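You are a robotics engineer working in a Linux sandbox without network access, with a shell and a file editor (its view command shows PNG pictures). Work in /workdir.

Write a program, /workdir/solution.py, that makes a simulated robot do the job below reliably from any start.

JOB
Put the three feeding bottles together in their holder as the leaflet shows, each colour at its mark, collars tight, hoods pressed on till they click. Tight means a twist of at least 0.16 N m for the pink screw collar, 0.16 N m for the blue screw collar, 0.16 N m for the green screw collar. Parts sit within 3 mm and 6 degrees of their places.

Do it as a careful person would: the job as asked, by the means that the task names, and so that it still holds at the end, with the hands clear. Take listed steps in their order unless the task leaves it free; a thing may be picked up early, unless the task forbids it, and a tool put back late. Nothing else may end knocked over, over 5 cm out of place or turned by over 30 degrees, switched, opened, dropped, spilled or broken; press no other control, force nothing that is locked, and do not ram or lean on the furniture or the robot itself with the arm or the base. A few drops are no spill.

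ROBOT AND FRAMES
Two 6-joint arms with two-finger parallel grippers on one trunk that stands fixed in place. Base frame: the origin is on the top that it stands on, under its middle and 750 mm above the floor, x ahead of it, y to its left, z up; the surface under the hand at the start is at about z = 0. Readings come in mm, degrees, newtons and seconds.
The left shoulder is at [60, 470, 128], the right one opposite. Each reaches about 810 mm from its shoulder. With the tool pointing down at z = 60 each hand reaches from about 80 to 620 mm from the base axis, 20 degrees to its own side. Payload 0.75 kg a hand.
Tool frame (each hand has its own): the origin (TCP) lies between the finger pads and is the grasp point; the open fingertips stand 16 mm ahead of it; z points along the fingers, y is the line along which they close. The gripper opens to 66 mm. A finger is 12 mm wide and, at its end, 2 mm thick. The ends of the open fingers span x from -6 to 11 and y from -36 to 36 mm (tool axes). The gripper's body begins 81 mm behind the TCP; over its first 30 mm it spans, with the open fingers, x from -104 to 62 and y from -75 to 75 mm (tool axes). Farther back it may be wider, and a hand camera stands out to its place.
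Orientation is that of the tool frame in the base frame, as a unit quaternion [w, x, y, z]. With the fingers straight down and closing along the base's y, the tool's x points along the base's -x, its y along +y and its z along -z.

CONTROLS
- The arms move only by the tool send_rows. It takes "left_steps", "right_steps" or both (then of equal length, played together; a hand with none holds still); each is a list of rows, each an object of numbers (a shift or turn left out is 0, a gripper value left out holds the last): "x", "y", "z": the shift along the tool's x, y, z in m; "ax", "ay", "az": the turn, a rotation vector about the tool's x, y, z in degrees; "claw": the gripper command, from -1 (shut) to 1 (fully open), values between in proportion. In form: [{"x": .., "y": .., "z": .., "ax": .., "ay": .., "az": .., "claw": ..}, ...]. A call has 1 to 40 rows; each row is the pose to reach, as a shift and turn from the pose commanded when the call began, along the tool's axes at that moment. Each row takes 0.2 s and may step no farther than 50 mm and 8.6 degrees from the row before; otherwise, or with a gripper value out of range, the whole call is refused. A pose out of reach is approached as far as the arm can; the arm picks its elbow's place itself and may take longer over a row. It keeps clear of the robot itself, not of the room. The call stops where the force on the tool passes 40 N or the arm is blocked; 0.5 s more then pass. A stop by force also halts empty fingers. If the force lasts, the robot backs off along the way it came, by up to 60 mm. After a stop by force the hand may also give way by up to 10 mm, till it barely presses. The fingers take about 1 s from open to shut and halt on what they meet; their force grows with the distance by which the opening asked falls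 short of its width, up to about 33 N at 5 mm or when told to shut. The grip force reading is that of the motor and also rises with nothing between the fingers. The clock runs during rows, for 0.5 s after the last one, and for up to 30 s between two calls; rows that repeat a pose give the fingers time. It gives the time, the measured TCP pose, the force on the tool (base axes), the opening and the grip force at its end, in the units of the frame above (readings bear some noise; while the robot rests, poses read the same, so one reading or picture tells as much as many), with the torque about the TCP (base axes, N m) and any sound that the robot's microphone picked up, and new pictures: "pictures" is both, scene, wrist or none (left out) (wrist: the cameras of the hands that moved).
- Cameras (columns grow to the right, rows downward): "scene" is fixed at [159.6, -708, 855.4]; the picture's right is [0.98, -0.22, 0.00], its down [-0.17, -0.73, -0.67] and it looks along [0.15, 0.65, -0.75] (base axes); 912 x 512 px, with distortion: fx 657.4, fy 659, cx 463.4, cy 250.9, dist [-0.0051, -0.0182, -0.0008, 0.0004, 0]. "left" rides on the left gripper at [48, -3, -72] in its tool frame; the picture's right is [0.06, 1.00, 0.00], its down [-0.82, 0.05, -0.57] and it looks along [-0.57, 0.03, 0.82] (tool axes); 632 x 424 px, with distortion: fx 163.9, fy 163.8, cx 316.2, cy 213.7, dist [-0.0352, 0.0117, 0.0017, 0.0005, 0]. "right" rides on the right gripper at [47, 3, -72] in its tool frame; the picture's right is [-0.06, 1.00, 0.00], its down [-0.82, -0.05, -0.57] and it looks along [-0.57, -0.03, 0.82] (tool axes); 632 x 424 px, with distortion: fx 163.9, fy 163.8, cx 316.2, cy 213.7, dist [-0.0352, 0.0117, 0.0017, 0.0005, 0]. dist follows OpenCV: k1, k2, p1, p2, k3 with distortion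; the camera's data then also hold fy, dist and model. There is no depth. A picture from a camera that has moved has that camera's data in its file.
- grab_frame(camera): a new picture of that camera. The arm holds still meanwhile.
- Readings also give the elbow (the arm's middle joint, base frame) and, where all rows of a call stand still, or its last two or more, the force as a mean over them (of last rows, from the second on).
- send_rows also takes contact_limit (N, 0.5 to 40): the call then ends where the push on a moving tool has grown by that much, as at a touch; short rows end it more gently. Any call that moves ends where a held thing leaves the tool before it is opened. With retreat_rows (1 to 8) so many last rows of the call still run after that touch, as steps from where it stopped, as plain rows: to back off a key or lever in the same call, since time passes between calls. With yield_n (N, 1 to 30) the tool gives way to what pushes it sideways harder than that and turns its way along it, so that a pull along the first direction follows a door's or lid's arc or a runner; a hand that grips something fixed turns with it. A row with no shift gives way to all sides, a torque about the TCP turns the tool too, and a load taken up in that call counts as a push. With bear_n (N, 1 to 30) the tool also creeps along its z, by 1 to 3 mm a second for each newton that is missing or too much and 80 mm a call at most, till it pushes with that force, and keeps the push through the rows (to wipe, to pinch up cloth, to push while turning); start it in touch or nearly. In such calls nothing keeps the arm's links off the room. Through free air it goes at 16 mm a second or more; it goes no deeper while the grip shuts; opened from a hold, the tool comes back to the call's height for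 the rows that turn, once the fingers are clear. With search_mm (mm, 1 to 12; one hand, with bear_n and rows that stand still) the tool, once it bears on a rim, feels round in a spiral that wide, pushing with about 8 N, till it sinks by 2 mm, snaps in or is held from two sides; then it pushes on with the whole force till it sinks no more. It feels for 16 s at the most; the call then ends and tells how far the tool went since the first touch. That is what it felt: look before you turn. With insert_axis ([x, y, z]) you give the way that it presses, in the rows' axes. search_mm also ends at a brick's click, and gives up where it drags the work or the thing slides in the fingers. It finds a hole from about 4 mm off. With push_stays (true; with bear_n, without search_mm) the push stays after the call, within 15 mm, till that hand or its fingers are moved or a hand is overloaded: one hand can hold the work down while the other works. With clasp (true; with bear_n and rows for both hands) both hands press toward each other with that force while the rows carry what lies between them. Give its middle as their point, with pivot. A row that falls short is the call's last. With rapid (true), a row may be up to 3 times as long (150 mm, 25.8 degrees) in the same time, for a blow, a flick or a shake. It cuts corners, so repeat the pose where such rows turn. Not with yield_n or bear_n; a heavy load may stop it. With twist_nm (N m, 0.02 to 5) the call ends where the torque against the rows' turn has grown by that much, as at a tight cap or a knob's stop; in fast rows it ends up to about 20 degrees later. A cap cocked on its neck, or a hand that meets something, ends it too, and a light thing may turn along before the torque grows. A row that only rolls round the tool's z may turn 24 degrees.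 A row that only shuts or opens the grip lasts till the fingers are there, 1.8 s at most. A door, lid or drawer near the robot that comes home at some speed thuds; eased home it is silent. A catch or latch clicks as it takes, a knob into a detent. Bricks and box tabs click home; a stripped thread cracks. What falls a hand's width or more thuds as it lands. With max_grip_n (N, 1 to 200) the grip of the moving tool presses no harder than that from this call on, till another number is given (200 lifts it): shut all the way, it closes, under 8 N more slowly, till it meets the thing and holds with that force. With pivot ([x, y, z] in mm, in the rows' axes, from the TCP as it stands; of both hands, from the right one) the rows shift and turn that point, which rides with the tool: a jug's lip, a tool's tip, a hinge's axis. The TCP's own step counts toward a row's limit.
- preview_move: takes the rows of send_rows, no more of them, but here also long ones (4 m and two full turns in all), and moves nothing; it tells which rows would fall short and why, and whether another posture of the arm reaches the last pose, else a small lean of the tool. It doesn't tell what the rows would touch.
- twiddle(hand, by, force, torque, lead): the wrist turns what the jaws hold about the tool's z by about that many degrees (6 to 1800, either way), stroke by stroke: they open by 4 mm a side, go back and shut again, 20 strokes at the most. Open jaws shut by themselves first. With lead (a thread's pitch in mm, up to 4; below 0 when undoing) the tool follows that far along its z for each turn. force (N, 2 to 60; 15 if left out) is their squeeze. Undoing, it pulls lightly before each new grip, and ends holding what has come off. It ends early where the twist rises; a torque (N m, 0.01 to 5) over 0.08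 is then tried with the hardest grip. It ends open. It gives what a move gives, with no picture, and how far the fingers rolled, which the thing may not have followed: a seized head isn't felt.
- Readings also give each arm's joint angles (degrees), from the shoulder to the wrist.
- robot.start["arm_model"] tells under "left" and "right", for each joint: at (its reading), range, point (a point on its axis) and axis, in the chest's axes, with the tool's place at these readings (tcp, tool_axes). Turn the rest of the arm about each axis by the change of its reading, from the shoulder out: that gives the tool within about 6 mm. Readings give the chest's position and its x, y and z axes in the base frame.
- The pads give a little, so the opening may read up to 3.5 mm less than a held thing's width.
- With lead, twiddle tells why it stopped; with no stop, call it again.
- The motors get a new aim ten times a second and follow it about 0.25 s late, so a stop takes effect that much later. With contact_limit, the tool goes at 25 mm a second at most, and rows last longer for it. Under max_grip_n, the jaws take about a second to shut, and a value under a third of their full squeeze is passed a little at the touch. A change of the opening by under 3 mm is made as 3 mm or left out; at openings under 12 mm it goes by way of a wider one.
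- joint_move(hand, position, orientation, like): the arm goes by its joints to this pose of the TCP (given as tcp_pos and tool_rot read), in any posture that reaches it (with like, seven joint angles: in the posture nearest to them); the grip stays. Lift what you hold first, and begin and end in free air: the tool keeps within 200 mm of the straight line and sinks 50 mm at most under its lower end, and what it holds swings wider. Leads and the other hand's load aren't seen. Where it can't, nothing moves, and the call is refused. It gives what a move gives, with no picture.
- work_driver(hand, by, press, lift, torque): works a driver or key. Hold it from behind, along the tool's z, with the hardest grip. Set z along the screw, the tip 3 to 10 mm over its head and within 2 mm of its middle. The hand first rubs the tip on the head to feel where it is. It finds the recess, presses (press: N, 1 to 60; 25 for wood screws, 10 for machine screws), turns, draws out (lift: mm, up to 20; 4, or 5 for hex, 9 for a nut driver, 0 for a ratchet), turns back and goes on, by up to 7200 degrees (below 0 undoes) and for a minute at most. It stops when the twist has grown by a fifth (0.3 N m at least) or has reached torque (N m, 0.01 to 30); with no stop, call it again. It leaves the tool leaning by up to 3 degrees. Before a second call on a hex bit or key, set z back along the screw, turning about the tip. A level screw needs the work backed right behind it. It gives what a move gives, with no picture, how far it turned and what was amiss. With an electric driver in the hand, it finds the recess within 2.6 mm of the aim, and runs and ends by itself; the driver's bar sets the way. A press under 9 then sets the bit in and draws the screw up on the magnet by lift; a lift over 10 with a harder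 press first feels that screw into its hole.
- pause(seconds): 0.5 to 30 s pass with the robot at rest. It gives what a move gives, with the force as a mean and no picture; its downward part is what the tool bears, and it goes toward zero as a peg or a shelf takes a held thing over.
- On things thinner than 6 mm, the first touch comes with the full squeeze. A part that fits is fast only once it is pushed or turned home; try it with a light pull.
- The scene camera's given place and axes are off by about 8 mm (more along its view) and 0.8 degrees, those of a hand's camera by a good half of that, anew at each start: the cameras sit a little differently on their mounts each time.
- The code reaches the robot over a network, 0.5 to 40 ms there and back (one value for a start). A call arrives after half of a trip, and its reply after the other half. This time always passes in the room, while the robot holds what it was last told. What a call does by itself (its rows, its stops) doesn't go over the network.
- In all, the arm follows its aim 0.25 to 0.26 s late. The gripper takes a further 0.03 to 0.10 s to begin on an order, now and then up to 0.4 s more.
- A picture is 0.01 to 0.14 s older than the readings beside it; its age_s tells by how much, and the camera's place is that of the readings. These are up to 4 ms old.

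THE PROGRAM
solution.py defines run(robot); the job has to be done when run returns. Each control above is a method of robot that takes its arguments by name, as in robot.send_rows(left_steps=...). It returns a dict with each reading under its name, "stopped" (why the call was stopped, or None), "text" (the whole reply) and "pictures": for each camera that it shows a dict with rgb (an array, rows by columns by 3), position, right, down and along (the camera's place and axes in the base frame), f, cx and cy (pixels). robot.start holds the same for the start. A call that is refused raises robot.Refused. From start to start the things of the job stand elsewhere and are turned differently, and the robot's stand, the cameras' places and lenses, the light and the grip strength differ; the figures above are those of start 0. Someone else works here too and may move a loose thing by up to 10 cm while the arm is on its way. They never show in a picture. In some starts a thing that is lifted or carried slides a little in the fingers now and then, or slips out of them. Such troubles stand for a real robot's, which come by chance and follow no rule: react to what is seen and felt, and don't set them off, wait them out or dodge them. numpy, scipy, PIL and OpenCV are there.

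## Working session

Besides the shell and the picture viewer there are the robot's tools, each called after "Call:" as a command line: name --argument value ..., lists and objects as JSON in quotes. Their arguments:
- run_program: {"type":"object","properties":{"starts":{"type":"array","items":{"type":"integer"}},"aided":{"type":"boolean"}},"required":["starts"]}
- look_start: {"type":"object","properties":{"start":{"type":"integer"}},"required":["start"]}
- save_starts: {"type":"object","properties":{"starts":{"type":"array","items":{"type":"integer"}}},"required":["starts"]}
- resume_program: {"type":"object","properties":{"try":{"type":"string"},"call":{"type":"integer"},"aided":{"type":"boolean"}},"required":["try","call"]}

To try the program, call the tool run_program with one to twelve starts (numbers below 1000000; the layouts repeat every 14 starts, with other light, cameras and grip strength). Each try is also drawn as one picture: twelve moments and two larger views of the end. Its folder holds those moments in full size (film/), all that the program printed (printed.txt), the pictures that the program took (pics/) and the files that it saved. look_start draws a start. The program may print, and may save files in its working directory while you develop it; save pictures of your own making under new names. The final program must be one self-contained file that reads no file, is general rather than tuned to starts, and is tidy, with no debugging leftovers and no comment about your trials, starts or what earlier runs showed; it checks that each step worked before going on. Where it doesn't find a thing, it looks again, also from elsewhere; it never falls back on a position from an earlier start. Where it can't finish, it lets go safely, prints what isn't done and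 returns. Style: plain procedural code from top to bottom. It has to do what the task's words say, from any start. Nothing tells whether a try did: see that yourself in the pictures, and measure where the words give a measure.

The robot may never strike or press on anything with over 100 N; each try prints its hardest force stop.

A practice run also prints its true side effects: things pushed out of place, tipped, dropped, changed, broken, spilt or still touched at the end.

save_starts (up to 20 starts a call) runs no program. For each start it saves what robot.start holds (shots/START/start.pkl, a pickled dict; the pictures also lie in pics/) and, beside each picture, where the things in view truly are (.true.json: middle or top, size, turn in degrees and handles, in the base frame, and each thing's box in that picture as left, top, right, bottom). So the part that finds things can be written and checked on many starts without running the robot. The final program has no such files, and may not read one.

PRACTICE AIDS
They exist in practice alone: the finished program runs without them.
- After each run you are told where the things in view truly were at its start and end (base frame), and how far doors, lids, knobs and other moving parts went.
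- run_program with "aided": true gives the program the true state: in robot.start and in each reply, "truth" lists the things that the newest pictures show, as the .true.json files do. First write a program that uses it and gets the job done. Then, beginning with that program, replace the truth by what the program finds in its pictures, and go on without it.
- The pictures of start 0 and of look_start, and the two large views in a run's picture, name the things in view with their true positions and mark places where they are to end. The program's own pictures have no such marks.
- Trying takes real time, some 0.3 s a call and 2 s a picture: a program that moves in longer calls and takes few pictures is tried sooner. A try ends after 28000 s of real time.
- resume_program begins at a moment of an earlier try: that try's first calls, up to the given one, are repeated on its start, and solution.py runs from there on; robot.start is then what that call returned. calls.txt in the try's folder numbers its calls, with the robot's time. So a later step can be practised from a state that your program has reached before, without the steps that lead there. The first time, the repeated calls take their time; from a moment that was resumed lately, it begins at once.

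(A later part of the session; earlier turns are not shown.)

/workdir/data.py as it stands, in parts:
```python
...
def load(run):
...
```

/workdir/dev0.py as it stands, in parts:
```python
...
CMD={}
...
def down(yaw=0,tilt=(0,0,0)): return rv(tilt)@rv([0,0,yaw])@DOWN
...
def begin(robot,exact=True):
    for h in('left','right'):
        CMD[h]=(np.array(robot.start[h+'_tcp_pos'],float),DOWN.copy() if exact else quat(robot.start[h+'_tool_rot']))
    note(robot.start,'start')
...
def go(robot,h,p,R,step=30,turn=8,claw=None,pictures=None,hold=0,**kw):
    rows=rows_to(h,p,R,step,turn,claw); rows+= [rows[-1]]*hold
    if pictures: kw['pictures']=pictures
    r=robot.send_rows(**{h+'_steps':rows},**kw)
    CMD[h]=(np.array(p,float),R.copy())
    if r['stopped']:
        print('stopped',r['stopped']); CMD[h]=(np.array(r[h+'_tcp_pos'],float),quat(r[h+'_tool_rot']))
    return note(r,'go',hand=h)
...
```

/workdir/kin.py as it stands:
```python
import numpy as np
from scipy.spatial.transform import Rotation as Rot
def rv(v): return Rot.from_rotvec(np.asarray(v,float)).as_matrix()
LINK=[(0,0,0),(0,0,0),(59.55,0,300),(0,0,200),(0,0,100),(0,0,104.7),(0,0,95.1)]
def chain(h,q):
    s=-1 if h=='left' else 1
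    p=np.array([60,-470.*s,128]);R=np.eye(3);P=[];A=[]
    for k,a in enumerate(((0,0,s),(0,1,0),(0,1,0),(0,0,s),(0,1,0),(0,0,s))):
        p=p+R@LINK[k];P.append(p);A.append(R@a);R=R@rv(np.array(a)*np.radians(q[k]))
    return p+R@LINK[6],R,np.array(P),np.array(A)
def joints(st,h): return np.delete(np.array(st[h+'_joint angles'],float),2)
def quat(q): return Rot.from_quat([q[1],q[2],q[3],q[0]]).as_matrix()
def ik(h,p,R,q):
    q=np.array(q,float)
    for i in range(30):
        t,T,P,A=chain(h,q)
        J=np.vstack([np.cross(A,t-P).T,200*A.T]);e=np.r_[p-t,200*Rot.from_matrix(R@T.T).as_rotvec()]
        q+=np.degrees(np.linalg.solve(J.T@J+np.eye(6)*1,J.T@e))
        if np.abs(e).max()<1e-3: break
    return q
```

Call:
run_program --starts '[6]'

```text
start 6: the program ran to its end; ended at 53 s after 66 calls; force stops 0; side effects: none; picture: runs/005_start6/film.png
truly, at the start (base frame, mm): bottle holder middle [268.0, 167.0, 17.0], turned -91.0 degrees; pink feeding bottle middle [370.0, 445.0, 64.0], turned -90.0 degrees; air vent tube middle [213.0, 444.0, 45.0], turned -15.0 degrees; rubber teat middle [242.0, -13.0, 28.0], turned 48.0 degrees; blue feeding bottle middle [370.0, 370.0, 64.0], turned -90.0 degrees; air vent tube middle [279.0, 459.0, 45.0], turned -75.0 degrees; rubber teat middle [217.0, -105.0, 28.0], turned -98.0 degrees; green feeding bottle middle [372.0, 535.0, 64.0], turned 128.0 degrees; air vent tube middle [181.0, 539.0, 37.0], turned -58.0 degrees; rubber teat middle [188.0, -162.0, 28.0], turned -109.0 degrees; pink screw collar middle [289.0, -190.0, 21.0], turned -98.0 degrees; pink teat hood middle [388.0, -128.0, 29.0], turned -98.0 degrees; blue screw collar middle [309.0, -41.0, 21.0], turned -98.0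 degrees; blue teat hood middle [378.0, -202.0, 29.0], turned -98.0 degrees; green screw collar middle [299.0, -116.0, 21.0], turned -98.0 degrees; green teat hood middle [398.0, -53.0, 29.0], turned -98.0 degrees
truly, at the end (base frame, mm): bottle holder middle [268.0, 167.0, 17.0], turned -91.0 degrees; pink feeding bottle middle [370.0, 445.0, 64.0], turned -90.0 degrees; air vent tube middle [213.0, 444.0, 45.0], turned -15.0 degrees; rubber teat middle [242.0, -13.0, 28.0], turned 48.0 degrees; blue feeding bottle middle [370.0, 370.0, 64.0], turned -90.0 degrees; air vent tube middle [279.0, 459.0, 45.0], turned -75.0 degrees; rubber teat middle [217.0, -105.0, 28.0], turned -98.0 degrees; green feeding bottle middle [372.0, 535.0, 64.0], turned 128.0 degrees; air vent tube middle [181.0, 539.0, 37.0], turned -58.0 degrees; rubber teat middle [188.0, -162.0, 28.0], turned -109.0 degrees; pink screw collar middle [289.0, -190.0, 21.0], turned -98.0 degrees; pink teat hood middle [388.0, -128.0, 29.0], turned -98.0 degrees; blue screw collar middle [309.0, -41.0, 21.0], turned -98.0 degrees; blue teat hood middle [378.0, -202.0, 29.0], turned -98.0 degrees; green screw collar middle [299.0, -116.0, 21.0], turned -98.0 degrees; green teat hood middle [398.0, -53.0, 29.0], turned -98.0 degrees
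```

```bash
cd /workdir && cat runs/005*/fr.txt
```

```text
0.25 [-0.22  0.79 -0.99 -0.28  1.16 -0.56] [3.5, -4.2, 1.5] 3.0
0.50 [-0.35  0.71 -0.88 -0.03  0.86 -0.78] [3.5, -3.4, -0.4] 3.7
0.75 [-0.3   0.52 -0.71 -0.27  0.63 -0.85] [3.3, -3.9, 1.2] 4.4
1.00 [-0.37  0.65 -0.88 -0.07  0.96 -0.43] [4.2, -3.1, 1.4] 5.2
1.25 [-0.21  0.39 -0.71 -0.23  0.71 -0.3 ] [3.7, -3.7, 0.8] 5.9
1.50 [-0.42  0.62 -0.97 -0.19  1.04 -0.44] [3.5, -3.5, 0.4] 6.7
1.75 [-0.18  0.62 -0.93 -0.34  0.81 -0.33] [4.3, -3.5, 1.1] 7.4
2.00 [-0.26  0.82 -1.06 -0.22  0.96 -0.59] [4.2, -4.0, 0.7] 8.2
2.25 [-0.09  0.44 -0.79 -0.45  0.8  -0.42] [4.2, -4.3, 0.8] 8.9
2.50 [-0.23  0.69 -1.08 -0.4   1.13 -0.6 ] [3.3, -3.0, 0.6] 9.7
2.25 [-0.09  0.37 -0.75 -0.09  1.3  -0.6 ] [0.4, -1.7, -0.2] 10.4
2.00 [ 0.01  0.15 -0.56 -0.11  1.34 -0.45] [1.3, -1.0, 0.5] 11.2
1.75 [-0.07 -0.05 -0.33  0.12  1.58 -0.41] [-1.9, 1.6, -0.4] 11.9
1.50 [ 0.03 -0.29 -0.04  0.08  1.23 -0.27] [-2.9, 3.3, -0.1] 12.7
1.25 [ 0.03 -0.31 -0.02  0.14  1.18 -0.23] [-2.1, 3.5, -1.0] 13.4
1.00 [-0.03 -0.14 -0.23  0.29  1.4  -0.27] [-3.3, 3.0, -2.3] 14.1
0.75 [-0.14 -0.38 -0.08  0.42  1.35 -0.37] [-3.2, 3.2, -1.2] 14.9
0.50 [ 0.   -0.46 -0.01  0.31  1.14 -0.16] [-2.6, 2.8, -0.6] 15.6
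0.25 [ 0.04 -0.17 -0.13  0.07  1.41 -0.02] [-2.9, 2.7, -1.6] 16.4
0.00 [ 0.07 -0.35  0.06  0.04  1.25 -0.4 ] [-2.9, 2.6, -2.3] 17.1
-0.25 [ 0.12 -0.41  0.17  0.11  1.15 -0.31] [-3.7, 2.7, -2.4] 17.9
-0.50 [-0.18 -0.27 -0.1   0.35  1.36 -0.49] [-2.9, 3.7, -1.5] 18.6
1.50 [-0.15  0.7  -1.01 -0.36  0.85 -0.25] [3.5, -3.6, 1.3] 19.4
1.50 [-0.18  0.67 -1.   -0.27  0.94 -0.29] [3.6, -4.4, -0.1] 20.1
1.50 [-0.17  0.65 -0.96 -0.27  0.92 -0.29] [3.7, -3.7, 0.5] 20.9
-1.50 [-0.02 -0.51  0.17  0.24  1.3  -0.1 ] [-3.8, 2.0, -1.5] 21.6
-1.50 [-0.05 -0.44  0.07  0.25  1.32 -0.13] [-3.8, 3.7, -0.5] 22.4
-1.50 [ 0.   -0.47  0.08  0.16  1.26 -0.06] [-2.6, 3.4, -2.0] 23.1
1.50 [-0.29  0.66 -1.01 -0.2   0.88 -0.42] [4.0, -3.9, 1.7] 23.9
-1.50 [-0.01 -0.38  0.11  0.25  1.23 -0.32] [-3.4, 2.9, -1.8] 24.6
1.50 [-0.27  0.63 -0.94 -0.28  0.92 -0.5 ] [4.8, -4.0, 0.4] 25.4
-1.50 [-0.12 -0.52  0.33  0.33  1.22 -0.33] [-3.1, 3.2, -1.7] 26.1
0.25 [ 0.11  0.26 -0.48 -0.32  1.21 -0.35] [-3.1, 6.3, -2.8] 29.4
0.50 [-0.    0.51 -0.77 -0.31  0.99 -0.45] [-0.6, 3.1, 0.2] 30.2
0.75 [-0.01  0.82 -1.14 -0.32  1.4  -0.45] [-1.6, 2.2, -1.2] 30.9
1.00 [ 0.01  0.98 -1.25 -0.46  1.14 -0.54] [2.1, -3.9, 0.7] 31.7
1.25 [ 0.02  1.29 -1.03 -0.37  1.01 -0.52] [1.8, -4.0, -0.7] 32.4
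1.50 [-0.14  1.51 -1.23  0.03  1.28 -0.52] [2.1, -3.3, -0.9] 33.2
1.75 [-0.08  1.65 -1.12 -0.25  0.87 -0.47] [4.2, -9.7, 1.7] 33.9
2.00 [-0.1   1.67 -1.09 -0.47  0.82 -0.49] [3.8, -8.8, 1.5] 34.6
2.25 [-0.14  1.73 -1.14 -0.16  1.04 -0.38] [3.9, -7.5, -0.4] 35.5
2.50 [ 0.03  1.7  -1.05 -0.41  1.08 -0.33] [4.1, -8.8, 1.3] 36.2
2.25 [ 0.28  1.45 -0.84 -0.16  1.36 -0.08] [-1.2, 1.9, -2.8] 37.0
2.00 [ 0.05  1.2  -0.79  0.13  1.36 -0.31] [2.1, -4.0, 0.3] 37.8
1.75 [ 0.23  0.88 -0.65 -0.    1.51 -0.14] [-2.2, 3.8, -2.8] 38.5
1.50 [ 0.25  0.72 -1.06 -0.05  1.84 -0.01] [-3.3, 5.2, -1.6] 39.2
1.25 [ 0.39  0.47 -0.9  -0.21  1.39  0.1 ] [-1.7, 3.2, -0.3] 40.0
1.00 [ 0.22  0.49 -0.85  0.03  1.57 -0.07] [-4.3, 8.1, -3.0] 40.7
0.75 [ 0.31  0.31 -0.69  0.05  1.49 -0.11] [-2.4, 6.1, -0.9] 41.5
0.50 [ 0.2   0.1  -0.42  0.12  1.48 -0.23] [-3.7, 7.6, -2.4] 42.2
0.25 [ 0.3   0.19 -0.52  0.06  1.61 -0.15] [-4.2, 6.9, -2.1] 43.0
0.00 [ 0.19  0.23 -0.44  0.09  1.65 -0.15] [-3.5, 7.4, -1.6] 43.7
-0.25 [ 0.27  0.07 -0.37  0.06  1.22 -0.08] [-2.2, 3.4, 0.1] 44.5
-0.50 [ 0.22 -0.11 -0.04  0.1   0.96 -0.14] [-2.4, 4.1, -0.3] 45.2
1.50 [ 0.13  1.68 -0.92 -0.27  0.65 -0.4 ] [3.6, -10.0, 2.0] 46.0
1.50 [ 0.12  1.71 -1.02 -0.21  0.88 -0.4 ] [4.3, -9.4, 1.2] 46.7
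1.50 [ 0.13  1.68 -0.99 -0.21  0.87 -0.39] [3.3, -8.6, 0.1] 47.5
-1.50 [0.02 0.07 0.04 0.01 1.29 0.1 ] [-3.4, 7.1, -3.0] 48.2
-1.50 [ 0.04  0.05  0.03  0.01  1.07 -0.11] [-4.2, 7.3, -1.8] 49.0
-1.50 [ 0.04  0.07 -0.03  0.01  1.1  -0.1 ] [-3.6, 7.1, -1.5] 49.7
1.50 [ 0.21  1.54 -0.38 -0.21  0.4  -0.2 ] [3.1, -6.1, -0.6] 50.6
-1.50 [-0.1  -0.02  0.04  0.17  1.33 -0.14] [-3.6, 6.8, -1.3] 51.4
1.50 [ 0.1   1.58 -0.66 -0.27  0.76 -0.77] [3.2, -8.7, 1.5] 52.1
-1.50 [-0.22 -0.63  0.98  0.17  1.   -0.01] [-3.7, 7.6, -1.8] 52.9
```

```bash
cd /workdir && cat > sag.py <<'EOF'
import pickle
from kin import *
np.set_printoptions(precision=3,suppress=True,linewidth=200)
R=[]
for run in('004','005'):
  log=pickle.load(open(f'runs/{run}_start6/log.pkl','rb'))
  for h in('left','right'):
    prev=None
    for e in log:
        if e['kind']=='start' or e.get('hand')==h:
            q=ik(h,np.array(e[h+'_tcp_pos']),quat(e[h+'_tool_rot']),joints(e,h));qc=ik(h,*e['cmd'][h],q)
            t,T,P,A=chain(h,q)
            com=[((P[1]+P[2])/2,0.8,1),((P[2]+P[3])/2,.4,2),(P[4],.55,3),(t-T[:,2]*110-T[:,0]*15,.9,5)]
            tau=np.array([sum(m*9.81*np.cross(x-P[j],[0,0,-1])@A[j]/1000 for x,m,l in com if l>=j) for j in range(6)])
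            if prev is not None: R.append((h=='left',q-prev,q-qc,tau,q,run))
            prev=q
for h in(True,False):
  dq=np.array([r[1] for r in R if r[0]==h]);e=np.array([r[2] for r in R if r[0]==h]);tau=np.array([r[3] for r in R if r[0]==h])
  for j in range(6):
    m=np.abs(dq[:,j])>1.5;s=np.sign(dq[m,j])
    if m.sum()<5: continue
    X=np.c_[np.ones(m.sum()),tau[m,j],s,s*np.abs(tau[m,j]),np.clip(dq[m,j],-15,15)/15];c=np.linalg.lstsq(X,e[m,j],rcond=1e-3)[0];print(h,j,m.sum(),c,np.std(e[m,j]-X@c).round(2),tau[m,j].min().round(1),tau[m,j].max().round(1))
EOF
python3 sag.py
```

```text
True 0 57 [-0.101 -0.    -0.015  0.    -0.088] 0.22 0.0 0.0
True 1 55 [-0.213  0.12  -0.436 -0.01  -0.089] 0.3 1.8 9.5
True 2 63 [ 0.232 -0.194 -1.223  0.158  0.107] 0.34 4.2 4.9
True 3 44 [-0.016 -0.02  -0.09  -0.18  -0.117] 0.14 -0.2 0.2
True 4 63 [ 1.082  0.457 -0.215  0.486 -0.053] 0.26 -0.1 0.2
True 5 62 [-0.372 10.272 -0.096  4.291 -0.185] 0.28 -0.0 0.0
False 0 11 [-0.092 -0.    -0.117  0.    -0.015] 0.13 0.0 0.0
False 1 13 [-1.081  0.199 -1.532  0.117 -0.252] 0.2 5.0 8.6
False 2 14 [ 1.367 -0.285  1.138 -0.473  0.563] 0.13 3.7 4.8
False 4 13 [ 0.67  -0.364 -0.617  4.166  0.335] 0.18 -0.1 0.1
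False 5 13 [-0.136 -4.409 -0.271 -0.977 -0.032] 0.23 -0.0 0.0
```

```bash
cd /workdir && cat > solution.py <<'EOF'
import sys; sys.path.insert(0,'/workdir')
from dev0 import *
import kin
np.set_printoptions(precision=2,suppress=True,linewidth=200)
def run(robot):
    begin(robot); h='left'
    f=open('fr.txt','w')
    def rep(tag,r):
        qc=kin.ik(h,*CMD[h],kin.joints(r,h))
        q=kin.ik(h,np.array(r[h+'_tcp_pos']),quat(r[h+'_tool_rot']),kin.joints(r,h))
        print(tag,np.array(r[h+'_tcp_pos'])-CMD[h][0],q-qc,r[h+'_force'],r['time'],file=f)
    for step in(30,8,3):
        for k in range(5):
            r=go(robot,h,(250,190,190),down(0),step=30)
            r=go(robot,h,(270,170,150),down(0),step=step); rep(step,r)
        r=robot.pause(seconds=2);rep('pause',r)
    for k in range(6):
        r=go(robot,h,(270,170,150-2*(k+1)),down(0),step=.5); rep('down2',r)
    for k in range(6):
        r=go(robot,h,(270,170,138-1*(k+1)),down(0),step=3); rep('down1',r)
    f.close()
EOF
```

```text
(no output)
```

Call:
run_program --starts '[6]' --aided true

```text
start 6: the program ran to its end; ended at 69 s after 45 calls; force stops 0; side effects: none; picture: runs/006_start6/film.png
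truly, at the start (base frame, mm): bottle holder middle [268.0, 167.0, 17.0], turned -91.0 degrees; pink feeding bottle middle [370.0, 445.0, 64.0], turned -90.0 degrees; air vent tube middle [213.0, 444.0, 45.0], turned -15.0 degrees; rubber teat middle [242.0, -13.0, 28.0], turned 48.0 degrees; blue feeding bottle middle [370.0, 370.0, 64.0], turned -90.0 degrees; air vent tube middle [279.0, 459.0, 45.0], turned -75.0 degrees; rubber teat middle [217.0, -105.0, 28.0], turned -98.0 degrees; green feeding bottle middle [372.0, 535.0, 64.0], turned 128.0 degrees; air vent tube middle [181.0, 539.0, 37.0], turned -58.0 degrees; rubber teat middle [188.0, -162.0, 28.0], turned -109.0 degrees; pink screw collar middle [289.0, -190.0, 21.0], turned -98.0 degrees; pink teat hood middle [388.0, -128.0, 29.0], turned -98.0 degrees; blue screw collar middle [309.0, -41.0, 21.0], turned -98.0 degrees; blue teat hood middle [378.0, -202.0, 29.0], turned -98.0 degrees; green screw collar middle [299.0, -116.0, 21.0], turned -98.0 degrees; green teat hood middle [398.0, -53.0, 29.0], turned -98.0 degrees
truly, at the end (base frame, mm): bottle holder middle [268.0, 167.0, 17.0], turned -91.0 degrees; pink feeding bottle middle [370.0, 445.0, 64.0], turned -90.0 degrees; air vent tube middle [213.0, 444.0, 45.0], turned -15.0 degrees; rubber teat middle [242.0, -13.0, 28.0], turned 48.0 degrees; blue feeding bottle middle [370.0, 370.0, 64.0], turned -90.0 degrees; air vent tube middle [279.0, 459.0, 45.0], turned -75.0 degrees; rubber teat middle [217.0, -105.0, 28.0], turned -98.0 degrees; green feeding bottle middle [372.0, 535.0, 64.0], turned 128.0 degrees; air vent tube middle [181.0, 539.0, 37.0], turned -58.0 degrees; rubber teat middle [188.0, -162.0, 28.0], turned -109.0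 degrees; pink screw collar middle [289.0, -190.0, 21.0], turned -98.0 degrees; pink teat hood middle [388.0, -128.0, 29.0], turned -98.0 degrees; blue screw collar middle [309.0, -41.0, 21.0], turned -98.0 degrees; blue teat hood middle [378.0, -202.0, 29.0], turned -98.0 degrees; green screw collar middle [299.0, -116.0, 21.0], turned -98.0 degrees; green teat hood middle [398.0, -53.0, 29.0], turned -98.0 degrees
```

```bash
cd /workdir && cat runs/006*/fr.txt
```

```text
30 [-1.8  1.2  5.8] [ 0.16 -0.3  -0.76 -0.08  1.57 -0.16] [0.4, 0.1, 2.1] 2.3
30 [-1.6  2.3  4.5] [-0.03 -0.25 -0.57  0.05  1.55 -0.38] [-1.8, 1.0, 0.7] 4.2
30 [-2.9  2.7  4.8] [ 0.18 -0.34 -0.52 -0.09  1.77 -0.15] [-2.0, 2.7, 0.1] 6.1
30 [-2.4  2.1  3.5] [ 0.17 -0.14 -0.51 -0.09  1.57 -0.16] [-2.5, 2.4, -0.5] 8.0
30 [-2.3  1.8  4.7] [ 0.16 -0.3  -0.55 -0.05  1.51 -0.29] [-1.4, 2.2, 0.0] 9.9
pause [-2.   1.4  4.3] [ 0.16 -0.19 -0.61 -0.05  1.46 -0.29] [-0.7, 1.3, 1.5] 12.4
8 [-1.3  0.9  5.6] [ 0.04 -0.22 -0.83  0.09  1.52 -0.44] [-0.6, 0.7, 1.5] 15.3
8 [-2.   1.6  5. ] [ 0.14 -0.25 -0.67 -0.05  1.58 -0.19] [-1.8, 1.8, 1.4] 18.2
8 [-2.1  1.7  4.2] [ 0.14 -0.24 -0.52 -0.05  1.43 -0.3 ] [-1.4, 2.1, 0.7] 21.1
8 [-2.   2.2  5.1] [ 0.09 -0.34 -0.57 -0.05  1.58 -0.25] [-2.1, 1.8, 1.2] 24.0
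8 [-1.9  1.4  4.6] [ 0.16 -0.29 -0.54 -0.08  1.34 -0.17] [-0.7, 0.7, 0.7] 26.9
pause [-1.8  1.3  4.1] [ 0.16 -0.25 -0.5  -0.08  1.25 -0.17] [-1.2, 1.0, 1.6] 29.5
3 [-2.5  1.8  4. ] [ 0.19 -0.29 -0.42 -0.05  1.38 -0.15] [-1.3, 2.3, 0.8] 34.4
3 [-1.7  2.1  3.6] [ 0.04 -0.13 -0.54 -0.02  1.5  -0.41] [-1.8, 2.0, 1.0] 39.3
3 [-2.4  1.9  3.9] [ 0.2  -0.23 -0.48 -0.12  1.47 -0.23] [-2.3, 2.7, -0.5] 44.2
3 [-2.7  1.5  4.2] [ 0.27 -0.21 -0.56 -0.11  1.53 -0.04] [-1.2, 0.9, -0.3] 49.1
3 [-2.7  2.   4.4] [ 0.18 -0.25 -0.54 -0.02  1.62 -0.27] [-2.1, 1.7, -0.1] 54.0
pause [-2.3  1.6  4.3] [ 0.16 -0.15 -0.66 -0.02  1.63 -0.18] [-1.7, 2.2, 1.1] 56.5
down2 [-1.3  0.6  5.6] [ 0.07 -0.18 -0.88  0.09  1.53 -0.3 ] [0.6, 0.3, 1.7] 57.9
down2 [-0.1  0.6  6.7] [-0.03 -0.15 -1.13 -0.01  1.69 -0.49] [0.5, -0.8, 2.6] 59.2
down2 [-0.3  0.6  5.9] [-0.01 -0.14 -0.98 -0.01  1.54 -0.35] [1.0, -1.0, 2.1] 60.5
down2 [0.  0.  6.4] [ 0.01 -0.05 -1.2  -0.01  1.66 -0.34] [0.5, -0.4, 2.2] 61.9
down2 [ 0.1 -0.3  7.1] [ 0.03 -0.14 -1.23 -0.04  1.62 -0.3 ] [0.4, -1.2, 1.6] 63.2
down2 [-0.1  0.6  6.6] [-0.04 -0.18 -1.08 -0.01  1.67 -0.38] [0.0, 0.4, 3.1] 64.6
down1 [-0.3  0.4  6.6] [ 0.01 -0.17 -1.09 -0.01  1.68 -0.33] [0.6, -1.2, 2.2] 65.3
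down1 [-0.3  0.5  7.4] [-0.   -0.23 -1.17 -0.01  1.82 -0.34] [-1.0, 0.2, 2.0] 66.1
down1 [-0.1  0.2  6.2] [ 0.02 -0.21 -0.96 -0.04  1.43 -0.32] [0.3, -0.8, 3.3] 66.8
down1 [-0.2  0.3  7.1] [ 0.   -0.19 -1.18 -0.01  1.78 -0.34] [1.0, -0.8, 1.9] 67.6
down1 [ 0.1 -0.1  6.7] [ 0.02 -0.18 -1.11 -0.04  1.54 -0.32] [0.7, -0.4, 3.1] 68.3
down1 [-0.4  0.4  6.4] [ 0.02 -0.19 -1.03 -0.01  1.64 -0.32] [-0.1, -0.9, 2.0] 69.1
```

```bash
cd /workdir && mkdir -p src && cat > src/a_motion.py <<'EOF'
import cv2
import numpy as np
from scipy.spatial.transform import Rotation

HANDS = ('left', 'right')
UP = np.array([0.0, 0.0, 1.0])
DOWN = np.diag([-1.0, 1.0, -1.0])
FULL_OPENING = 66.0

# The arm at zero readings: the step to each joint (mm), then to the TCP.
LINKS = np.array([[0, 0, 0], [0, 0, 0], [59.55, 0, 300], [0, 0, 200], [0, 0, 100], [0, 0, 104.7], [0, 0, 95.1]], float)
JOINT_LOW = np.array([-170, -100, 12, -170, -100, -170.0])
JOINT_HIGH = np.array([170, 66, 172, 170, 122, 170.0])
FRICTION = np.array([0.08, 0.42, 0.38, 0.15, 0.18, 0.15])

robot = None
reading = {}
arms = {}


# ---------------------------------------------------------------- geometry

def turn(vector):
    """Rotation matrix of a rotation vector given in degrees."""
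    return cv2.Rodrigues(np.radians(np.asarray(vector, float)))[0]


def turn_vector(matrix):
    return Rotation.from_matrix(matrix).as_rotvec(degrees=True)


def unit(vector):
    return vector / np.maximum(np.linalg.norm(vector, axis=-1, keepdims=True), 1e-9)


def length(vector):
    return float(np.linalg.norm(vector))


def wrap(angle):
    return (angle + 180.0) % 360.0 - 180.0


def ramp(value, zero, one):
    return np.clip((value - zero) / (one - zero), 0.0, 1.0)


def swing(a, b):
    """The shortest rotation that takes direction a to direction b."""
    axis = np.cross(a, b)
    if length(axis) < 1e-9:
        return np.eye(3) if a @ b > 0 else turn(180 * unit(np.cross(a, [0.3, 0.9, 0.1])))
    return turn(unit(axis) * np.degrees(np.arctan2(length(axis), a @ b)))


def angle_between(a, b):
    return float(np.degrees(np.arctan2(length(np.cross(a, b)), a @ b)))


def downward(yaw):
    """Tool straight down, its camera looking along the given heading."""
    return turn([0, 0, yaw]) @ DOWN


def yaw_of(rot):
    return float(np.degrees(np.arctan2(-rot[0, 1], rot[1, 1])))


# ---------------------------------------------------------------- kinematics

def chain(hand, q):
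    """TCP position and rotation, and each joint's point and axis."""
    arm = arms[hand]
    place, rot, points, axes = arm['shoulder'], np.eye(3), [], []
    for k, axis in enumerate(arm['axes']):
        place = place + rot @ LINKS[k]
        points.append(place)
        axes.append(rot @ axis)
        rot = rot @ turn(axis * q[k])
    return place + rot @ LINKS[6], rot, np.array(points), np.array(axes)


def solve_joints(hand, place, rot):
    """Joint angles (elbow up, wrist bent down) for a TCP pose; None if out of reach."""
    arm = arms[hand]
    side = arm['axes'][0][2]
    wrist = place - rot[:, 2] * (LINKS[5, 2] + LINKS[6, 2]) - arm['shoulder']
    upper, fore = length(LINKS[2]), LINKS[3, 2] + LINKS[4, 2]
    bend = (wrist @ wrist - upper ** 2 - fore ** 2) / (2 * upper * fore)
    if abs(bend) > 0.9995:
        return None
    bend = np.arccos(bend)
    kink = np.arctan2(LINKS[2, 0], LINKS[2, 2])
    lean = np.arctan2(np.hypot(wrist[0], wrist[1]), wrist[2]) - np.arctan2(fore * np.sin(bend), upper + fore * np.cos(bend))
    pan, shoulder, elbow = np.degrees([np.arctan2(wrist[1], wrist[0]), lean - kink, bend + kink])
    local = (turn([0, 0, pan]) @ turn([0, shoulder + elbow, 0])).T @ rot
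    twist, pitch, roll = np.degrees([np.arctan2(local[1, 2], local[0, 2]), np.arccos(np.clip(local[2, 2], -1, 1)),
                                     np.arctan2(local[2, 1], -local[2, 0])])
    return np.array([side * pan, shoulder, elbow, side * twist, pitch, side * roll])


def joints_for(hand, place, rot):
    """The readings at which the calibrated TCP has this pose; None if it can't."""
    q = solve_joints(hand, np.asarray(place, float), rot)
    if q is None:
        return None
    q = q - joint_errors(hand, q)
    return q if np.all((q > JOINT_LOW) & (q < JOINT_HIGH)) and q[4] > 8 and abs(q[3]) < 120 else None


def joint_errors(hand, q):
    return arms[hand]['offsets']


def read_pose(hand, state):
    w, x, y, z = state[hand + '_tool_rot']
    return np.array(state[hand + '_tcp_pos'], float), Rotation.from_quat([x, y, z, w]).as_matrix()


def read_joints(hand, state):
    """Joint readings, refined by the TCP reading, which has finer steps."""
    q = np.delete(np.array(state[hand + '_joint angles'], float), 2)
    fine = solve_joints(hand, *read_pose(hand, state))
    return fine if fine is not None and np.abs(fine - q).max() < 0.3 else q


def tool_pose(hand):
    """Where the tool truly is, by the calibration."""
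    q = read_joints(hand, reading)
    return chain(hand, q + joint_errors(hand, q))[:2]


# ---------------------------------------------------------------- motion

def lead(q, rubbing):
    """How far the joints' aim has to be ahead of them, against sag and friction."""
    stretch = ramp(q[1], -15.0, 35.0)
    sag = np.array([0, 0.15 + 0.75 * stretch, -0.6, 0, 1.2, 0])
    return rubbing * FRICTION * [1, 1 + 0.4 * stretch, 1, 1, 1, 1] - sag


def row_between(start, end):
    shift = start[1].T @ (end[0] - start[0]) / 1000
    return dict(zip(('x', 'y', 'z', 'ax', 'ay', 'az'), map(float, np.r_[shift, turn_vector(start[1].T @ end[1])])))


def send(hand, rows, **options):
    result = robot.send_rows(**{hand + '_steps': rows}, **options)
    reading.update(result)
    return result


def path_to(start, end, step, spin=6.0):
    shift, rotation = end[0] - start[0], turn_vector(end[1] @ start[1].T)
    count = int(max(1, np.ceil(length(shift) / step), np.ceil(length(rotation) / spin)))
    return [(start[0] + shift * k / count, turn(rotation * k / count) @ start[1]) for k in range(1, count + 1)]


def claw_for(opening):
    return float(np.clip(2 * opening / FULL_OPENING - 1, -1, 1))


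def follow(hand, poses, opening=None, **options):
    """Run the tool through these poses, one row each. Gives why it was stopped, or None."""
    arm = arms[hand]
    targets = [joints_for(hand, *pose) for pose in poses]
    if any(q is None for q in targets):
        raise Trouble('the %s hand cannot reach %s' % (hand, np.round(poses[-1][0])))
    while targets:
        before = read_joints(hand, reading)
        origin = chain(hand, before + lead(before, arm['rubbing']))[:2]
        last, rows = origin, []
        while targets and len(rows) < 36:
            q = targets.pop(0)
            arm['rubbing'] = np.clip(arm['rubbing'] + (q - before) / 0.12, -1, 1)
            aim = chain(hand, q + lead(q, arm['rubbing']))[:2]
            rows += [row_between(origin, pose) for pose in path_to(last, aim, 48.0, 8.3)]
            before, last = q, aim
        if opening is not None:
            rows[0]['claw'] = claw_for(opening)
        stopped = send(hand, rows, **options)['stopped']
        if stopped:
            arm['rubbing'] = np.zeros(6)
            return stopped
    return None


def move(hand, place, rot, step=35.0, **options):
    return follow(hand, path_to(tool_pose(hand), (np.asarray(place, float), rot), step), **options)


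def settle(hand, place, rot, within=0.8, tries=4):
    """Correct the tool's pose until it is within so many mm of the aim."""
    for _ in range(tries):
        now = tool_pose(hand)
        miss = now[0] - place
        if length(miss * [1, 1, 0.6]) < within and length(turn_vector(now[1] @ rot.T)) < within:
            return
        move(hand, place, rot)


def grip(hand, opening, force=200, rows=1):
    send(hand, [{'claw': claw_for(opening)}] * rows, max_grip_n=force)
    return reading[hand + '_grip_width']


class Trouble(Exception):
    pass


def set_up(the_robot):
    global robot
    robot = the_robot
    reading.clear()
    reading.update(robot.start)
    for hand in HANDS:
        model = robot.start['arm_model'][hand]
        side = np.sign(model['axis'][0][2])
        axes = np.array([[0, 0, side], [0, 1, 0], [0, 1, 0], [0, 0, side], [0, 1, 0], [0, 0, side]], float)
        arms[hand] = {'shoulder': np.array(robot.start['chest position']) + model['point'][1], 'axes': axes,
                      'offsets': np.zeros(6), 'rubbing': np.zeros(6)}
EOF
cat > rec.py <<'EOF'
"""Development only: records all robot calls."""
import pickle, time, sys, traceback
class Rec:
    def __init__(s,robot):
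        s.r=robot;s.start=robot.start;s.Refused=robot.Refused;s.log=[];s.truth=robot.start.get('truth');s.note(robot.start,'start',{})
    def note(s,r,kind,kw):
        d={k:v for k,v in r.items() if k not in('pictures',)}
        d['pics']={c:{k:v for k,v in p.items() if k!='rgb'} for c,p in (r.get('pictures') or {}).items()}
        d['kind']=kind;d['n']=len(s.log);d['args']=kw;s.log.append(d)
        if r.get('truth'): s.truth=r['truth']
    def __getattr__(s,name):
        f=getattr(s.r,name)
        def call(**kw):
            r=f(**kw);s.note(r,name,kw);return r
        return call
    def save(s): pickle.dump(s.log,open('log.pkl','wb'))
EOF
cat > exp1.py <<'EOF'
import sys; sys.path.insert(0,'/workdir')
exec(open('/workdir/src/a_motion.py').read())
from rec import Rec
np.set_printoptions(precision=2,suppress=True,linewidth=200)
L='left'
def P(*a): print(len(robot.log)-1,*a)
def tr(name,near=None):
    ts=[t for t in robot.truth if name in t['name']]
    if not ts: return None
    if near is not None: ts.sort(key=lambda t:length(np.array(t['centre'][:2])-near[:2]))
    return ts[0]
def show(name,near=None):
    t=tr(name,near);P(name,t and (t['centre'],t['yaw'],t['tilt']))
def st(tag,h=L):
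    p,R=tool_pose(h);P(tag,p,'tilt',R[:2,2]*57.3,'yaw %.1f'%yaw_of(R),'F',reading[h+'_force'],'M',reading[h+'_moment'],'w',reading[h+'_grip_width'],reading[h+'_gripper_force'],reading['stopped'],extra())
def extra():
    return [l for l in reading['text'].split('\n') if not l.startswith(('left_','right_','chest','time','left joints','right joints'))]
def snap(c=L): return robot.grab_frame(camera=c)
def goto(p,R,h=L,within=.8,**kw):
    p=np.array(p,float);s=move(h,p,R,**kw)
    e=tool_pose(h)[0]-p;n=len(robot.log)
    if not s: settle(h,p,R,within)
    P('  goto',p,e,tool_pose(h)[0]-p,len(robot.log)-n,s or '')
def side(c,z):
    R=turn([0,-50,0])@downward(0)
    goto(np.r_[c[:2],z+50]+[-50,0,0],downward(0),within=5)
    goto(np.r_[c[:2],z-10]+[-45,0,0],R,within=5);snap()
    goto(np.r_[c[:2],z+50]+[-50,0,0],downward(0),within=5)
def init(r):
    set_up(Rec(r));arms[L]['offsets']=np.array([-.65,-.22,.18,1.8,-.2,-.89])
EOF
cat > solution.py <<'EOF'
exec(open('/workdir/exp1.py').read())
def run(r):
    init(r)
    try: job()
    finally: robot.save()
def job():
    C=np.array([268,167,0.])+turn([0,0,-91])@[0,6,0]+[.8,-1.2,0]
    b=np.array([370,370,0.])+[.8,-1.2,0];R=downward(-90)
    goto([330,250,220],R,within=5);goto(b+[0,0,170],R);snap()
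    goto(b+[0,0,122],R,step=10);snap()
    grip(L,0,15);st('gripped');snap();show('blue feeding')
    goto(b+[0,0,170],R,step=10);snap();show('blue feeding')
    R=downward(0)
    goto(C+[0,0,170],R);snap();show('blue feeding')
    goto(C+[0,0,151],R,step=5);snap();show('blue feeding');st('above')
    move(L,C+[0,0,124],R,step=3,contact_limit=8);st('down');snap();show('blue feeding')
    grip(L,66);move(L,C+[0,0,190],R,step=10);snap();show('blue feeding');show('holder')
    side(C,124)
    t=np.array([279,459,0.])+[.8,-1.2,0]
    goto([280,330,200],R,within=5);goto(t+[0,0,130],R);grip(L,30);snap()
    goto(t+[0,0,89],R,step=6);snap()
    grip(L,0,10);st('gripped');snap();show('tube',t)
    goto(t+[0,0,225],R,step=15);snap();show('tube',t)
    goto(C+[0,0,225],R);snap()
    goto(C+[0,0,160],R,step=10);snap();show('tube',C);st('above')
    move(L,C+[0,0,140],R,step=3,contact_limit=6);st('down');snap();show('tube',C)
    grip(L,30);move(L,C+[0,0,190],R,step=10);grip(L,66);snap();show('tube',C);show('blue feeding')
    side(C,130)
    t=np.array([242,-13,0.])+[.8,-1.2,0]
    goto([250,60,200],R,within=5);goto(t+[0,0,90],R);snap()
    goto(t+[0,0,31],R,step=6);snap()
    grip(L,0,10);st('gripped');snap();show('rubber',t)
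    goto(t+[0,0,200],R,step=15);snap();show('rubber',t)
    goto(C+[0,0,200],R);snap()
    goto(C+[0,0,165],R,step=10);snap();show('rubber',C);st('above')
    move(L,C+[0,0,146],R,step=3,contact_limit=6);st('down');snap();show('rubber',C)
    grip(L,50);move(L,C+[0,0,210],R,step=10);grip(L,66);snap();show('rubber',C);show('tube',C)
    side(C,140)
    t=np.array([309,-41,0.])+[.8,-1.2,0]
    goto([280,30,200],R,within=5);goto(t+[0,0,90],R);snap()
    goto(t+[0,0,29],R,step=6);snap()
    grip(L,0,20);st('gripped');snap();show('blue screw')
    goto(t+[0,0,100],R,step=15);goto([280,30,210],R,within=5);snap();show('blue screw')
    goto(C+[0,0,210],R);snap()
    goto(C+[0,0,160],R,step=10);snap();show('blue screw');st('above')
    move(L,C+[0,0,125],R,step=3,contact_limit=6);st('down');snap();show('blue screw');show('rubber',C);show('blue feeding')
EOF
```

```text
(no output)
```

Call:
run_program --starts '[6]' --aided true

```text
start 6: the program ran to its end; ended at 142 s after 143 calls; force stops 0; side effects: bb collar1 is still touched; picture: runs/007_start6/film.png
truly, at the start (base frame, mm): bottle holder middle [268.0, 167.0, 17.0], turned -91.0 degrees; pink feeding bottle middle [370.0, 445.0, 64.0], turned -90.0 degrees; air vent tube middle [213.0, 444.0, 45.0], turned -15.0 degrees; rubber teat middle [242.0, -13.0, 28.0], turned 48.0 degrees; blue feeding bottle middle [370.0, 370.0, 64.0], turned -90.0 degrees; air vent tube middle [279.0, 459.0, 45.0], turned -75.0 degrees; rubber teat middle [217.0, -105.0, 28.0], turned -98.0 degrees; green feeding bottle middle [372.0, 535.0, 64.0], turned 128.0 degrees; air vent tube middle [181.0, 539.0, 37.0], turned -58.0 degrees; rubber teat middle [188.0, -162.0, 28.0], turned -109.0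 degrees; pink screw collar middle [289.0, -190.0, 21.0], turned -98.0 degrees; pink teat hood middle [388.0, -128.0, 29.0], turned -98.0 degrees; blue screw collar middle [309.0, -41.0, 21.0], turned -98.0 degrees; blue teat hood middle [378.0, -202.0, 29.0], turned -98.0 degrees; green screw collar middle [299.0, -116.0, 21.0], turned -98.0 degrees; green teat hood middle [398.0, -53.0, 29.0], turned -98.0 degrees
truly, at the end (base frame, mm): bottle holder middle [268.0, 167.0, 17.0], turned -91.0 degrees; pink feeding bottle middle [370.0, 445.0, 64.0], turned -90.0 degrees; air vent tube middle [213.0, 444.0, 45.0], turned -15.0 degrees; rubber teat middle [272.0, 167.0, 145.0], turned 54.0 degrees; blue feeding bottle middle [273.0, 167.0, 67.0], turned 0.0 degrees; rubber teat middle [217.0, -105.0, 28.0], turned -98.0 degrees; green feeding bottle middle [372.0, 535.0, 64.0], turned 128.0 degrees; air vent tube middle [181.0, 539.0, 37.0], turned -58.0 degrees; rubber teat middle [188.0, -162.0, 28.0], turned -109.0 degrees; pink screw collar middle [289.0, -190.0, 21.0], turned -98.0 degrees; pink teat hood middle [388.0, -128.0, 29.0], turned -98.0 degrees; blue screw collar middle [273.0, 167.0, 128.0], turned -97.0 degrees; blue teat hood middle [378.0, -202.0, 29.0], turned -98.0 degrees; green screw collar middle [299.0, -116.0, 21.0], turned -98.0 degrees; green teat hood middle [398.0, -53.0, 29.0], turned -98.0 degrees; lantern base middle [426.0, 176.0, 20.0], turned -88.0 degrees
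] 4 
98   goto [274.8 165.7 165. ] [0.32 0.96 1.38] [-0.06  0.04 -0.38] 2 
99 rubber ([275.0, 167.0, 164.0], 48.0, 0)
99 above [274.74 165.74 164.62] tilt [-0.18  0.06] yaw 0.1 F [-1.5, 2.7, -1.3] M [-0.03, -0.04, -0.03] w 22.2 8.0 None []
100 down [274.36 167.09 150.98] tilt [0.18 0.31] yaw -0.2 F [-1.2, 2.6, -1.5] M [-0.12, -0.08, -0.02] w 25.6 14.0 stopped in row 7 (left hand): the force on the tool changed by as much as was asked; the commanded pose now lies on the row's line, as far along as the tool got ["stopped in row 7 (left hand): the force on the tool changed by as much as was asked; the commanded pose now lies on the row's line, as far along as the tool got"]
101 rubber ([274.0, 168.0, 151.0], 50.0, 1)
105 rubber ([274.0, 167.0, 145.0], 53.0, 0)
105 tube ([274.0, 166.0, 100.0], -76.0, 0)
106   goto [224.8 165.7 190. ] [ 2.04  0.01 -0.68] [ 2.04  0.01 -0.68] 0 
107   goto [229.8 165.7 130. ] [-4.17  2.04  1.48] [-4.17  2.04  1.48] 0 
109   goto [224.8 165.7 190. ] [ 1.11 -1.08 -0.32] [ 1.11 -1.08 -0.32] 0 
110   goto [280.  30. 200.] [1.88 0.31 0.89] [1.88 0.31 0.89] 0 
115   goto [309.8 -42.2  90. ] [ 1.48  1.26 -0.44] [-0.42  0.66  0.76] 4 
120   goto [309.8 -42.2  29. ] [2.13 0.49 8.13] [ 0.44 -0.65 -0.25] 3 
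122 gripped [311.14 -43.54  28.62] tilt [0.31 0.18] yaw 0.2 F [3.5, -8.1, 7.4] M [0.34, 0.19, 0.0] w 49.8 16.4 None []
123 blue screw ([309.0, -42.0, 21.0], -97.0, 0)
128   goto [309.8 -42.2 100. ] [ -1.19  -0.15 -10.64] [0.41 0.57 1.95] 4 
129   goto [280.  30. 210.] [-2.22 -0.77  1.67] [-2.22 -0.77  1.67] 0 
130 blue screw ([276.0, 30.0, 204.0], -98.0, 0)
134   goto [274.8 165.7 210. ] [ 0.54  0.7  -2.31] [0.03 0.11 1.29] 3 
140   goto [274.8 165.7 160. ] [-1.58  2.05  4.  ] [-0.55  0.06 -1.29] 4 
141 blue screw ([273.0, 167.0, 151.0], -97.0, 1)
141 above [274.25 165.76 158.71] tilt [-0.18  0.3 ] yaw 0.0 F [3.9, -5.0, 1.6] M [0.1, 0.02, -0.07] w 49.8 16.7 None []
142 down [274.26 166.22 135.23] tilt [ 0.2  -0.14] yaw 0.1 F [-0.9, 0.3, -2.3] M [-0.3, -0.19, -0.01] w 49.6 16.2 stopped in row 12 (left hand): the force on the tool changed by as much as was asked; the commanded pose now lies on the row's line, as far along as the tool got ["stopped in row 12 (left hand): the force on the tool changed by as much as was asked; the commanded pose now lies on the row's line, as far along as the tool got"]
143 blue screw ([273.0, 167.0, 128.0], -97.0, 0)
143 rubber ([272.0, 167.0, 145.0], 54.0, 0)
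143 blue feeding ([273.0, 167.0, 67.0], 0.0, 0)
```

```bash
cd /workdir && cat runs/007*/printed.txt; ls runs/007*/pics/*.png | xargs -n1 basename | tr '\n' ' '
```

```text
1   goto [330. 250. 220.] [ 0.75 -0.35 -2.92] [ 0.75 -0.35 -2.92] 0 
4   goto [370.8 368.8 170. ] [-1.78  0.37 -0.35] [0.51 0.2  0.44] 2 
7   goto [370.8 368.8 122. ] [0.02 0.43 3.29] [-0.28  0.65  0.19] 1 
9 gripped [370.61 369.27 120.07] tilt [0.08 0.2 ] yaw -89.7 F [0.2, 0.4, 4.3] M [0.08, -0.01, -0.01] w 41.3 13.2 None []
10 blue feeding ([371.0, 370.0, 64.0], -90.0, 0)
12   goto [370.8 368.8 170. ] [ 0.02 -1.1  -3.25] [-0.39 -0.21  0.55] 1 
13 blue feeding ([370.0, 369.0, 111.0], -90.0, 1)
18   goto [274.8 165.7 170. ] [1.71 1.46 2.26] [ 0.52 -0.15  1.7 ] 4 
19 blue feeding ([275.0, 166.0, 112.0], 0.0, 0)
24   goto [274.8 165.7 151. ] [-0.8  -1.9   1.23] [-0.3  -1.21  0.22] 4 
25 blue feeding ([274.0, 165.0, 92.0], 0.0, 0)
25 above [274.5  164.49 151.22] tilt [ 0.07 -0.04] yaw -0.0 F [0.7, 0.1, -3.9] M [-0.14, -0.05, -0.03] w 37.8 13.0 None []
26 down [274.01 165.66 127.53] tilt [ 0.33 -0.24] yaw 0.1 F [0.7, -1.1, 1.9] M [0.09, 0.09, 0.0] w 37.8 13.5 None []
27 blue feeding ([274.0, 166.0, 68.0], 0.0, 1)
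30 blue feeding ([274.0, 166.0, 67.0], 0.0, 0)
30 holder ([268.0, 167.0, 17.0], -91.0, 0)
31   goto [224.8 165.7 174. ] [ 0.07 -0.15 -0.29] [ 0.07 -0.15 -0.29] 0 
32   goto [229.8 165.7 114. ] [-1.88  1.35  1.26] [-1.88  1.35  1.26] 0 
34   goto [224.8 165.7 174. ] [ 0.25 -1.16  0.3 ] [ 0.25 -1.16  0.3 ] 0 
35   goto [280. 330. 200.] [0.13 0.22 1.87] [0.13 0.22 1.87] 0 
39   goto [279.8 457.8 130. ] [-1.92  0.04  0.86] [ 0.66 -0.31  0.26] 3 
42   goto [279.8 457.8  89. ] [-0.17 -0.53  0.35] [-0.17 -0.53  0.35] 0 
44 gripped [279.27 458.07  87.87] tilt [-0.2  -0.34] yaw 0.2 F [0.0, 0.0, 1.7] M [0.04, 0.05, -0.02] w 14.9 8.1 None []
45 tube ([279.0, 459.0, 45.0], -75.0, 0)
50   goto [279.8 457.8 225. ] [ 1.79 -1.72  0.18] [1.03 0.26 0.69] 4 
51 tube ([281.0, 459.0, 183.0], -75.0, 1)
53   goto [274.8 165.7 225. ] [-4.4  -0.97 -1.13] [ 0.43 -0.18  0.37] 1 
59   goto [274.8 165.7 160. ] [1.66 1.64 1.13] [-0.84 -1.14 -0.17] 4 
60 tube ([273.0, 166.0, 117.0], -76.0, 1)
60 above [273.96 164.56 159.83] tilt [-0.17 -0.05] yaw -0.4 F [0.0, -1.3, -3.1] M [0.13, 0.04, -0.03] w 14.9 8.6 None []
61 down [275.35 165.19 144.06] tilt [ 0.09 -0.5 ] yaw -0.1 F [-0.5, -1.3, 2.8] M [0.12, 0.11, 0.01] w 14.9 8.4 None []
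62 tube ([275.0, 166.0, 101.0], -75.0, 1)
66 tube ([275.0, 166.0, 100.0], -75.0, 0)
66 blue feeding ([274.0, 166.0, 67.0], 0.0, 0)
67   goto [224.8 165.7 180. ] [-0.65 -0.87  0.12] [-0.65 -0.87  0.12] 0 
68   goto [229.8 165.7 120. ] [-1.99  1.51 -0.2 ] [-1.99  1.51 -0.2 ] 0 
70   goto [224.8 165.7 180. ] [ 1.53 -0.59  0.9 ] [ 1.53 -0.59  0.9 ] 0 
71   goto [250.  60. 200.] [ 2.05  3.   -1.99] [ 2.05  3.   -1.99] 0 
76   goto [242.8 -14.2  90. ] [-2.59 -2.82  2.76] [ 0.41 -1.02  0.46] 4 
82   goto [242.8 -14.2  31. ] [0.72 1.72 4.36] [ 0.14  1.98 -2.49] 4 
84 gripped [242.24 -12.92  28.71] tilt [-0.15  0.22] yaw 0.2 F [3.5, -7.1, 0.1] M [0.16, 0.1, 0.02] w 25.0 6.5 None []
85 rubber ([242.0, -11.0, 28.0], 49.0, 0)
88   goto [242.8 -14.2 200. ] [ 1.53 -3.76  1.1 ] [-0.75 -0.07 -0.24] 2 
89 rubber ([242.0, -14.0, 199.0], 48.0, 0)
94   goto [274.8 165.7 200. ] [ 0.07 -0.9   0.75] [-1.35 -0.59 -1.39] 4 
98   goto [274.8 165.7 165. ] [0.32 0.96 1.38] [-0.06  0.04 -0.38] 2 
99 rubber ([275.0, 167.0, 164.0], 48.0, 0)
99 above [274.74 165.74 164.62] tilt [-0.18  0.06] yaw 0.1 F [-1.5, 2.7, -1.3] M [-0.03, -0.04, -0.03] w 22.2 8.0 None []
100 down [274.36 167.09 150.98] tilt [0.18 0.31] yaw -0.2 F [-1.2, 2.6, -1.5] M [-0.12, -0.08, -0.02] w 25.6 14.0 stopped in row 7 (left hand): the force on the tool changed by as much as was asked; the commanded pose now lies on the row's line, as far along as the tool got ["stopped in row 7 (left hand): the force on the tool changed by as much as was asked; the commanded pose now lies on the row's line, as far along as the tool got"]
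101 rubber ([274.0, 168.0, 151.0], 50.0, 1)
105 rubber ([274.0, 167.0, 145.0], 53.0, 0)
105 tube ([274.0, 166.0, 100.0], -76.0, 0)
106   goto [224.8 165.7 190. ] [ 2.04  0.01 -0.68] [ 2.04  0.01 -0.68] 0 
107   goto [229.8 165.7 130. ] [-4.17  2.04  1.48] [-4.17  2.04  1.48] 0 
109   goto [224.8 165.7 190. ] [ 1.11 -1.08 -0.32] [ 1.11 -1.08 -0.32] 0 
110   goto [280.  30. 200.] [1.88 0.31 0.89] [1.88 0.31 0.89] 0 
115   goto [309.8 -42.2  90. ] [ 1.48  1.26 -0.44] [-0.42  0.66  0.76] 4 
120   goto [309.8 -42.2  29. ] [2.13 0.49 8.13] [ 0.44 -0.65 -0.25] 3 
122 gripped [311.14 -43.54  28.62] tilt [0.31 0.18] yaw 0.2 F [3.5, -8.1, 7.4] M [0.34, 0.19, 0.0] w 49.8 16.4 None []
123 blue screw ([309.0, -42.0, 21.0], -97.0, 0)
128   goto [309.8 -42.2 100. ] [ -1.19  -0.15 -10.64] [0.41 0.57 1.95] 4 
129   goto [280.  30. 210.] [-2.22 -0.77  1.67] [-2.22 -0.77  1.67] 0 
130 blue screw ([276.0, 30.0, 204.0], -98.0, 0)
134   goto [274.8 165.7 210. ] [ 0.54  0.7  -2.31] [0.03 0.11 1.29] 3 
140   goto [274.8 165.7 160. ] [-1.58  2.05  4.  ] [-0.55  0.06 -1.29] 4 
141 blue screw ([273.0, 167.0, 151.0], -97.0, 1)
141 above [274.25 165.76 158.71] tilt [-0.18  0.3 ] yaw 0.0 F [3.9, -5.0, 1.6] M [0.1, 0.02, -0.07] w 49.8 16.7 None []
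142 down [274.26 166.22 135.23] tilt [ 0.2  -0.14] yaw 0.1 F [-0.9, 0.3, -2.3] M [-0.3, -0.19, -0.01] w 49.6 16.2 stopped in row 12 (left hand): the force on the tool changed by as much as was asked; the commanded pose now lies on the row's line, as far along as the tool got ["stopped in row 12 (left hand): the force on the tool changed by as much as was asked; the commanded pose now lies on the row's line, as far along as the tool got"]
143 blue screw ([273.0, 167.0, 128.0], -97.0, 0)
143 rubber ([272.0, 167.0, 145.0], 54.0, 0)
143 blue feeding ([273.0, 167.0, 67.0], 0.0, 0)
000_left.png 000_right.png 000_scene.png 006_left.png 009_left.png 012_left.png 015_left.png 022_left.png 029_left.png 032_left.png 035_left.png 039_left.png 048_left.png 051_left.png 053_left.png 060_left.png 064_left.png 071_left.png 073_left.png 078_left.png 081_left.png 091_left.png 098_left.png 100_left.png 105_left.png 112_left.png 116_left.png 119_left.png 123_left.png 127_left.png 136_left.png 142_left.png 144_left.png 152_left.png 157_left.png 164_left.png 166_left.png 
```

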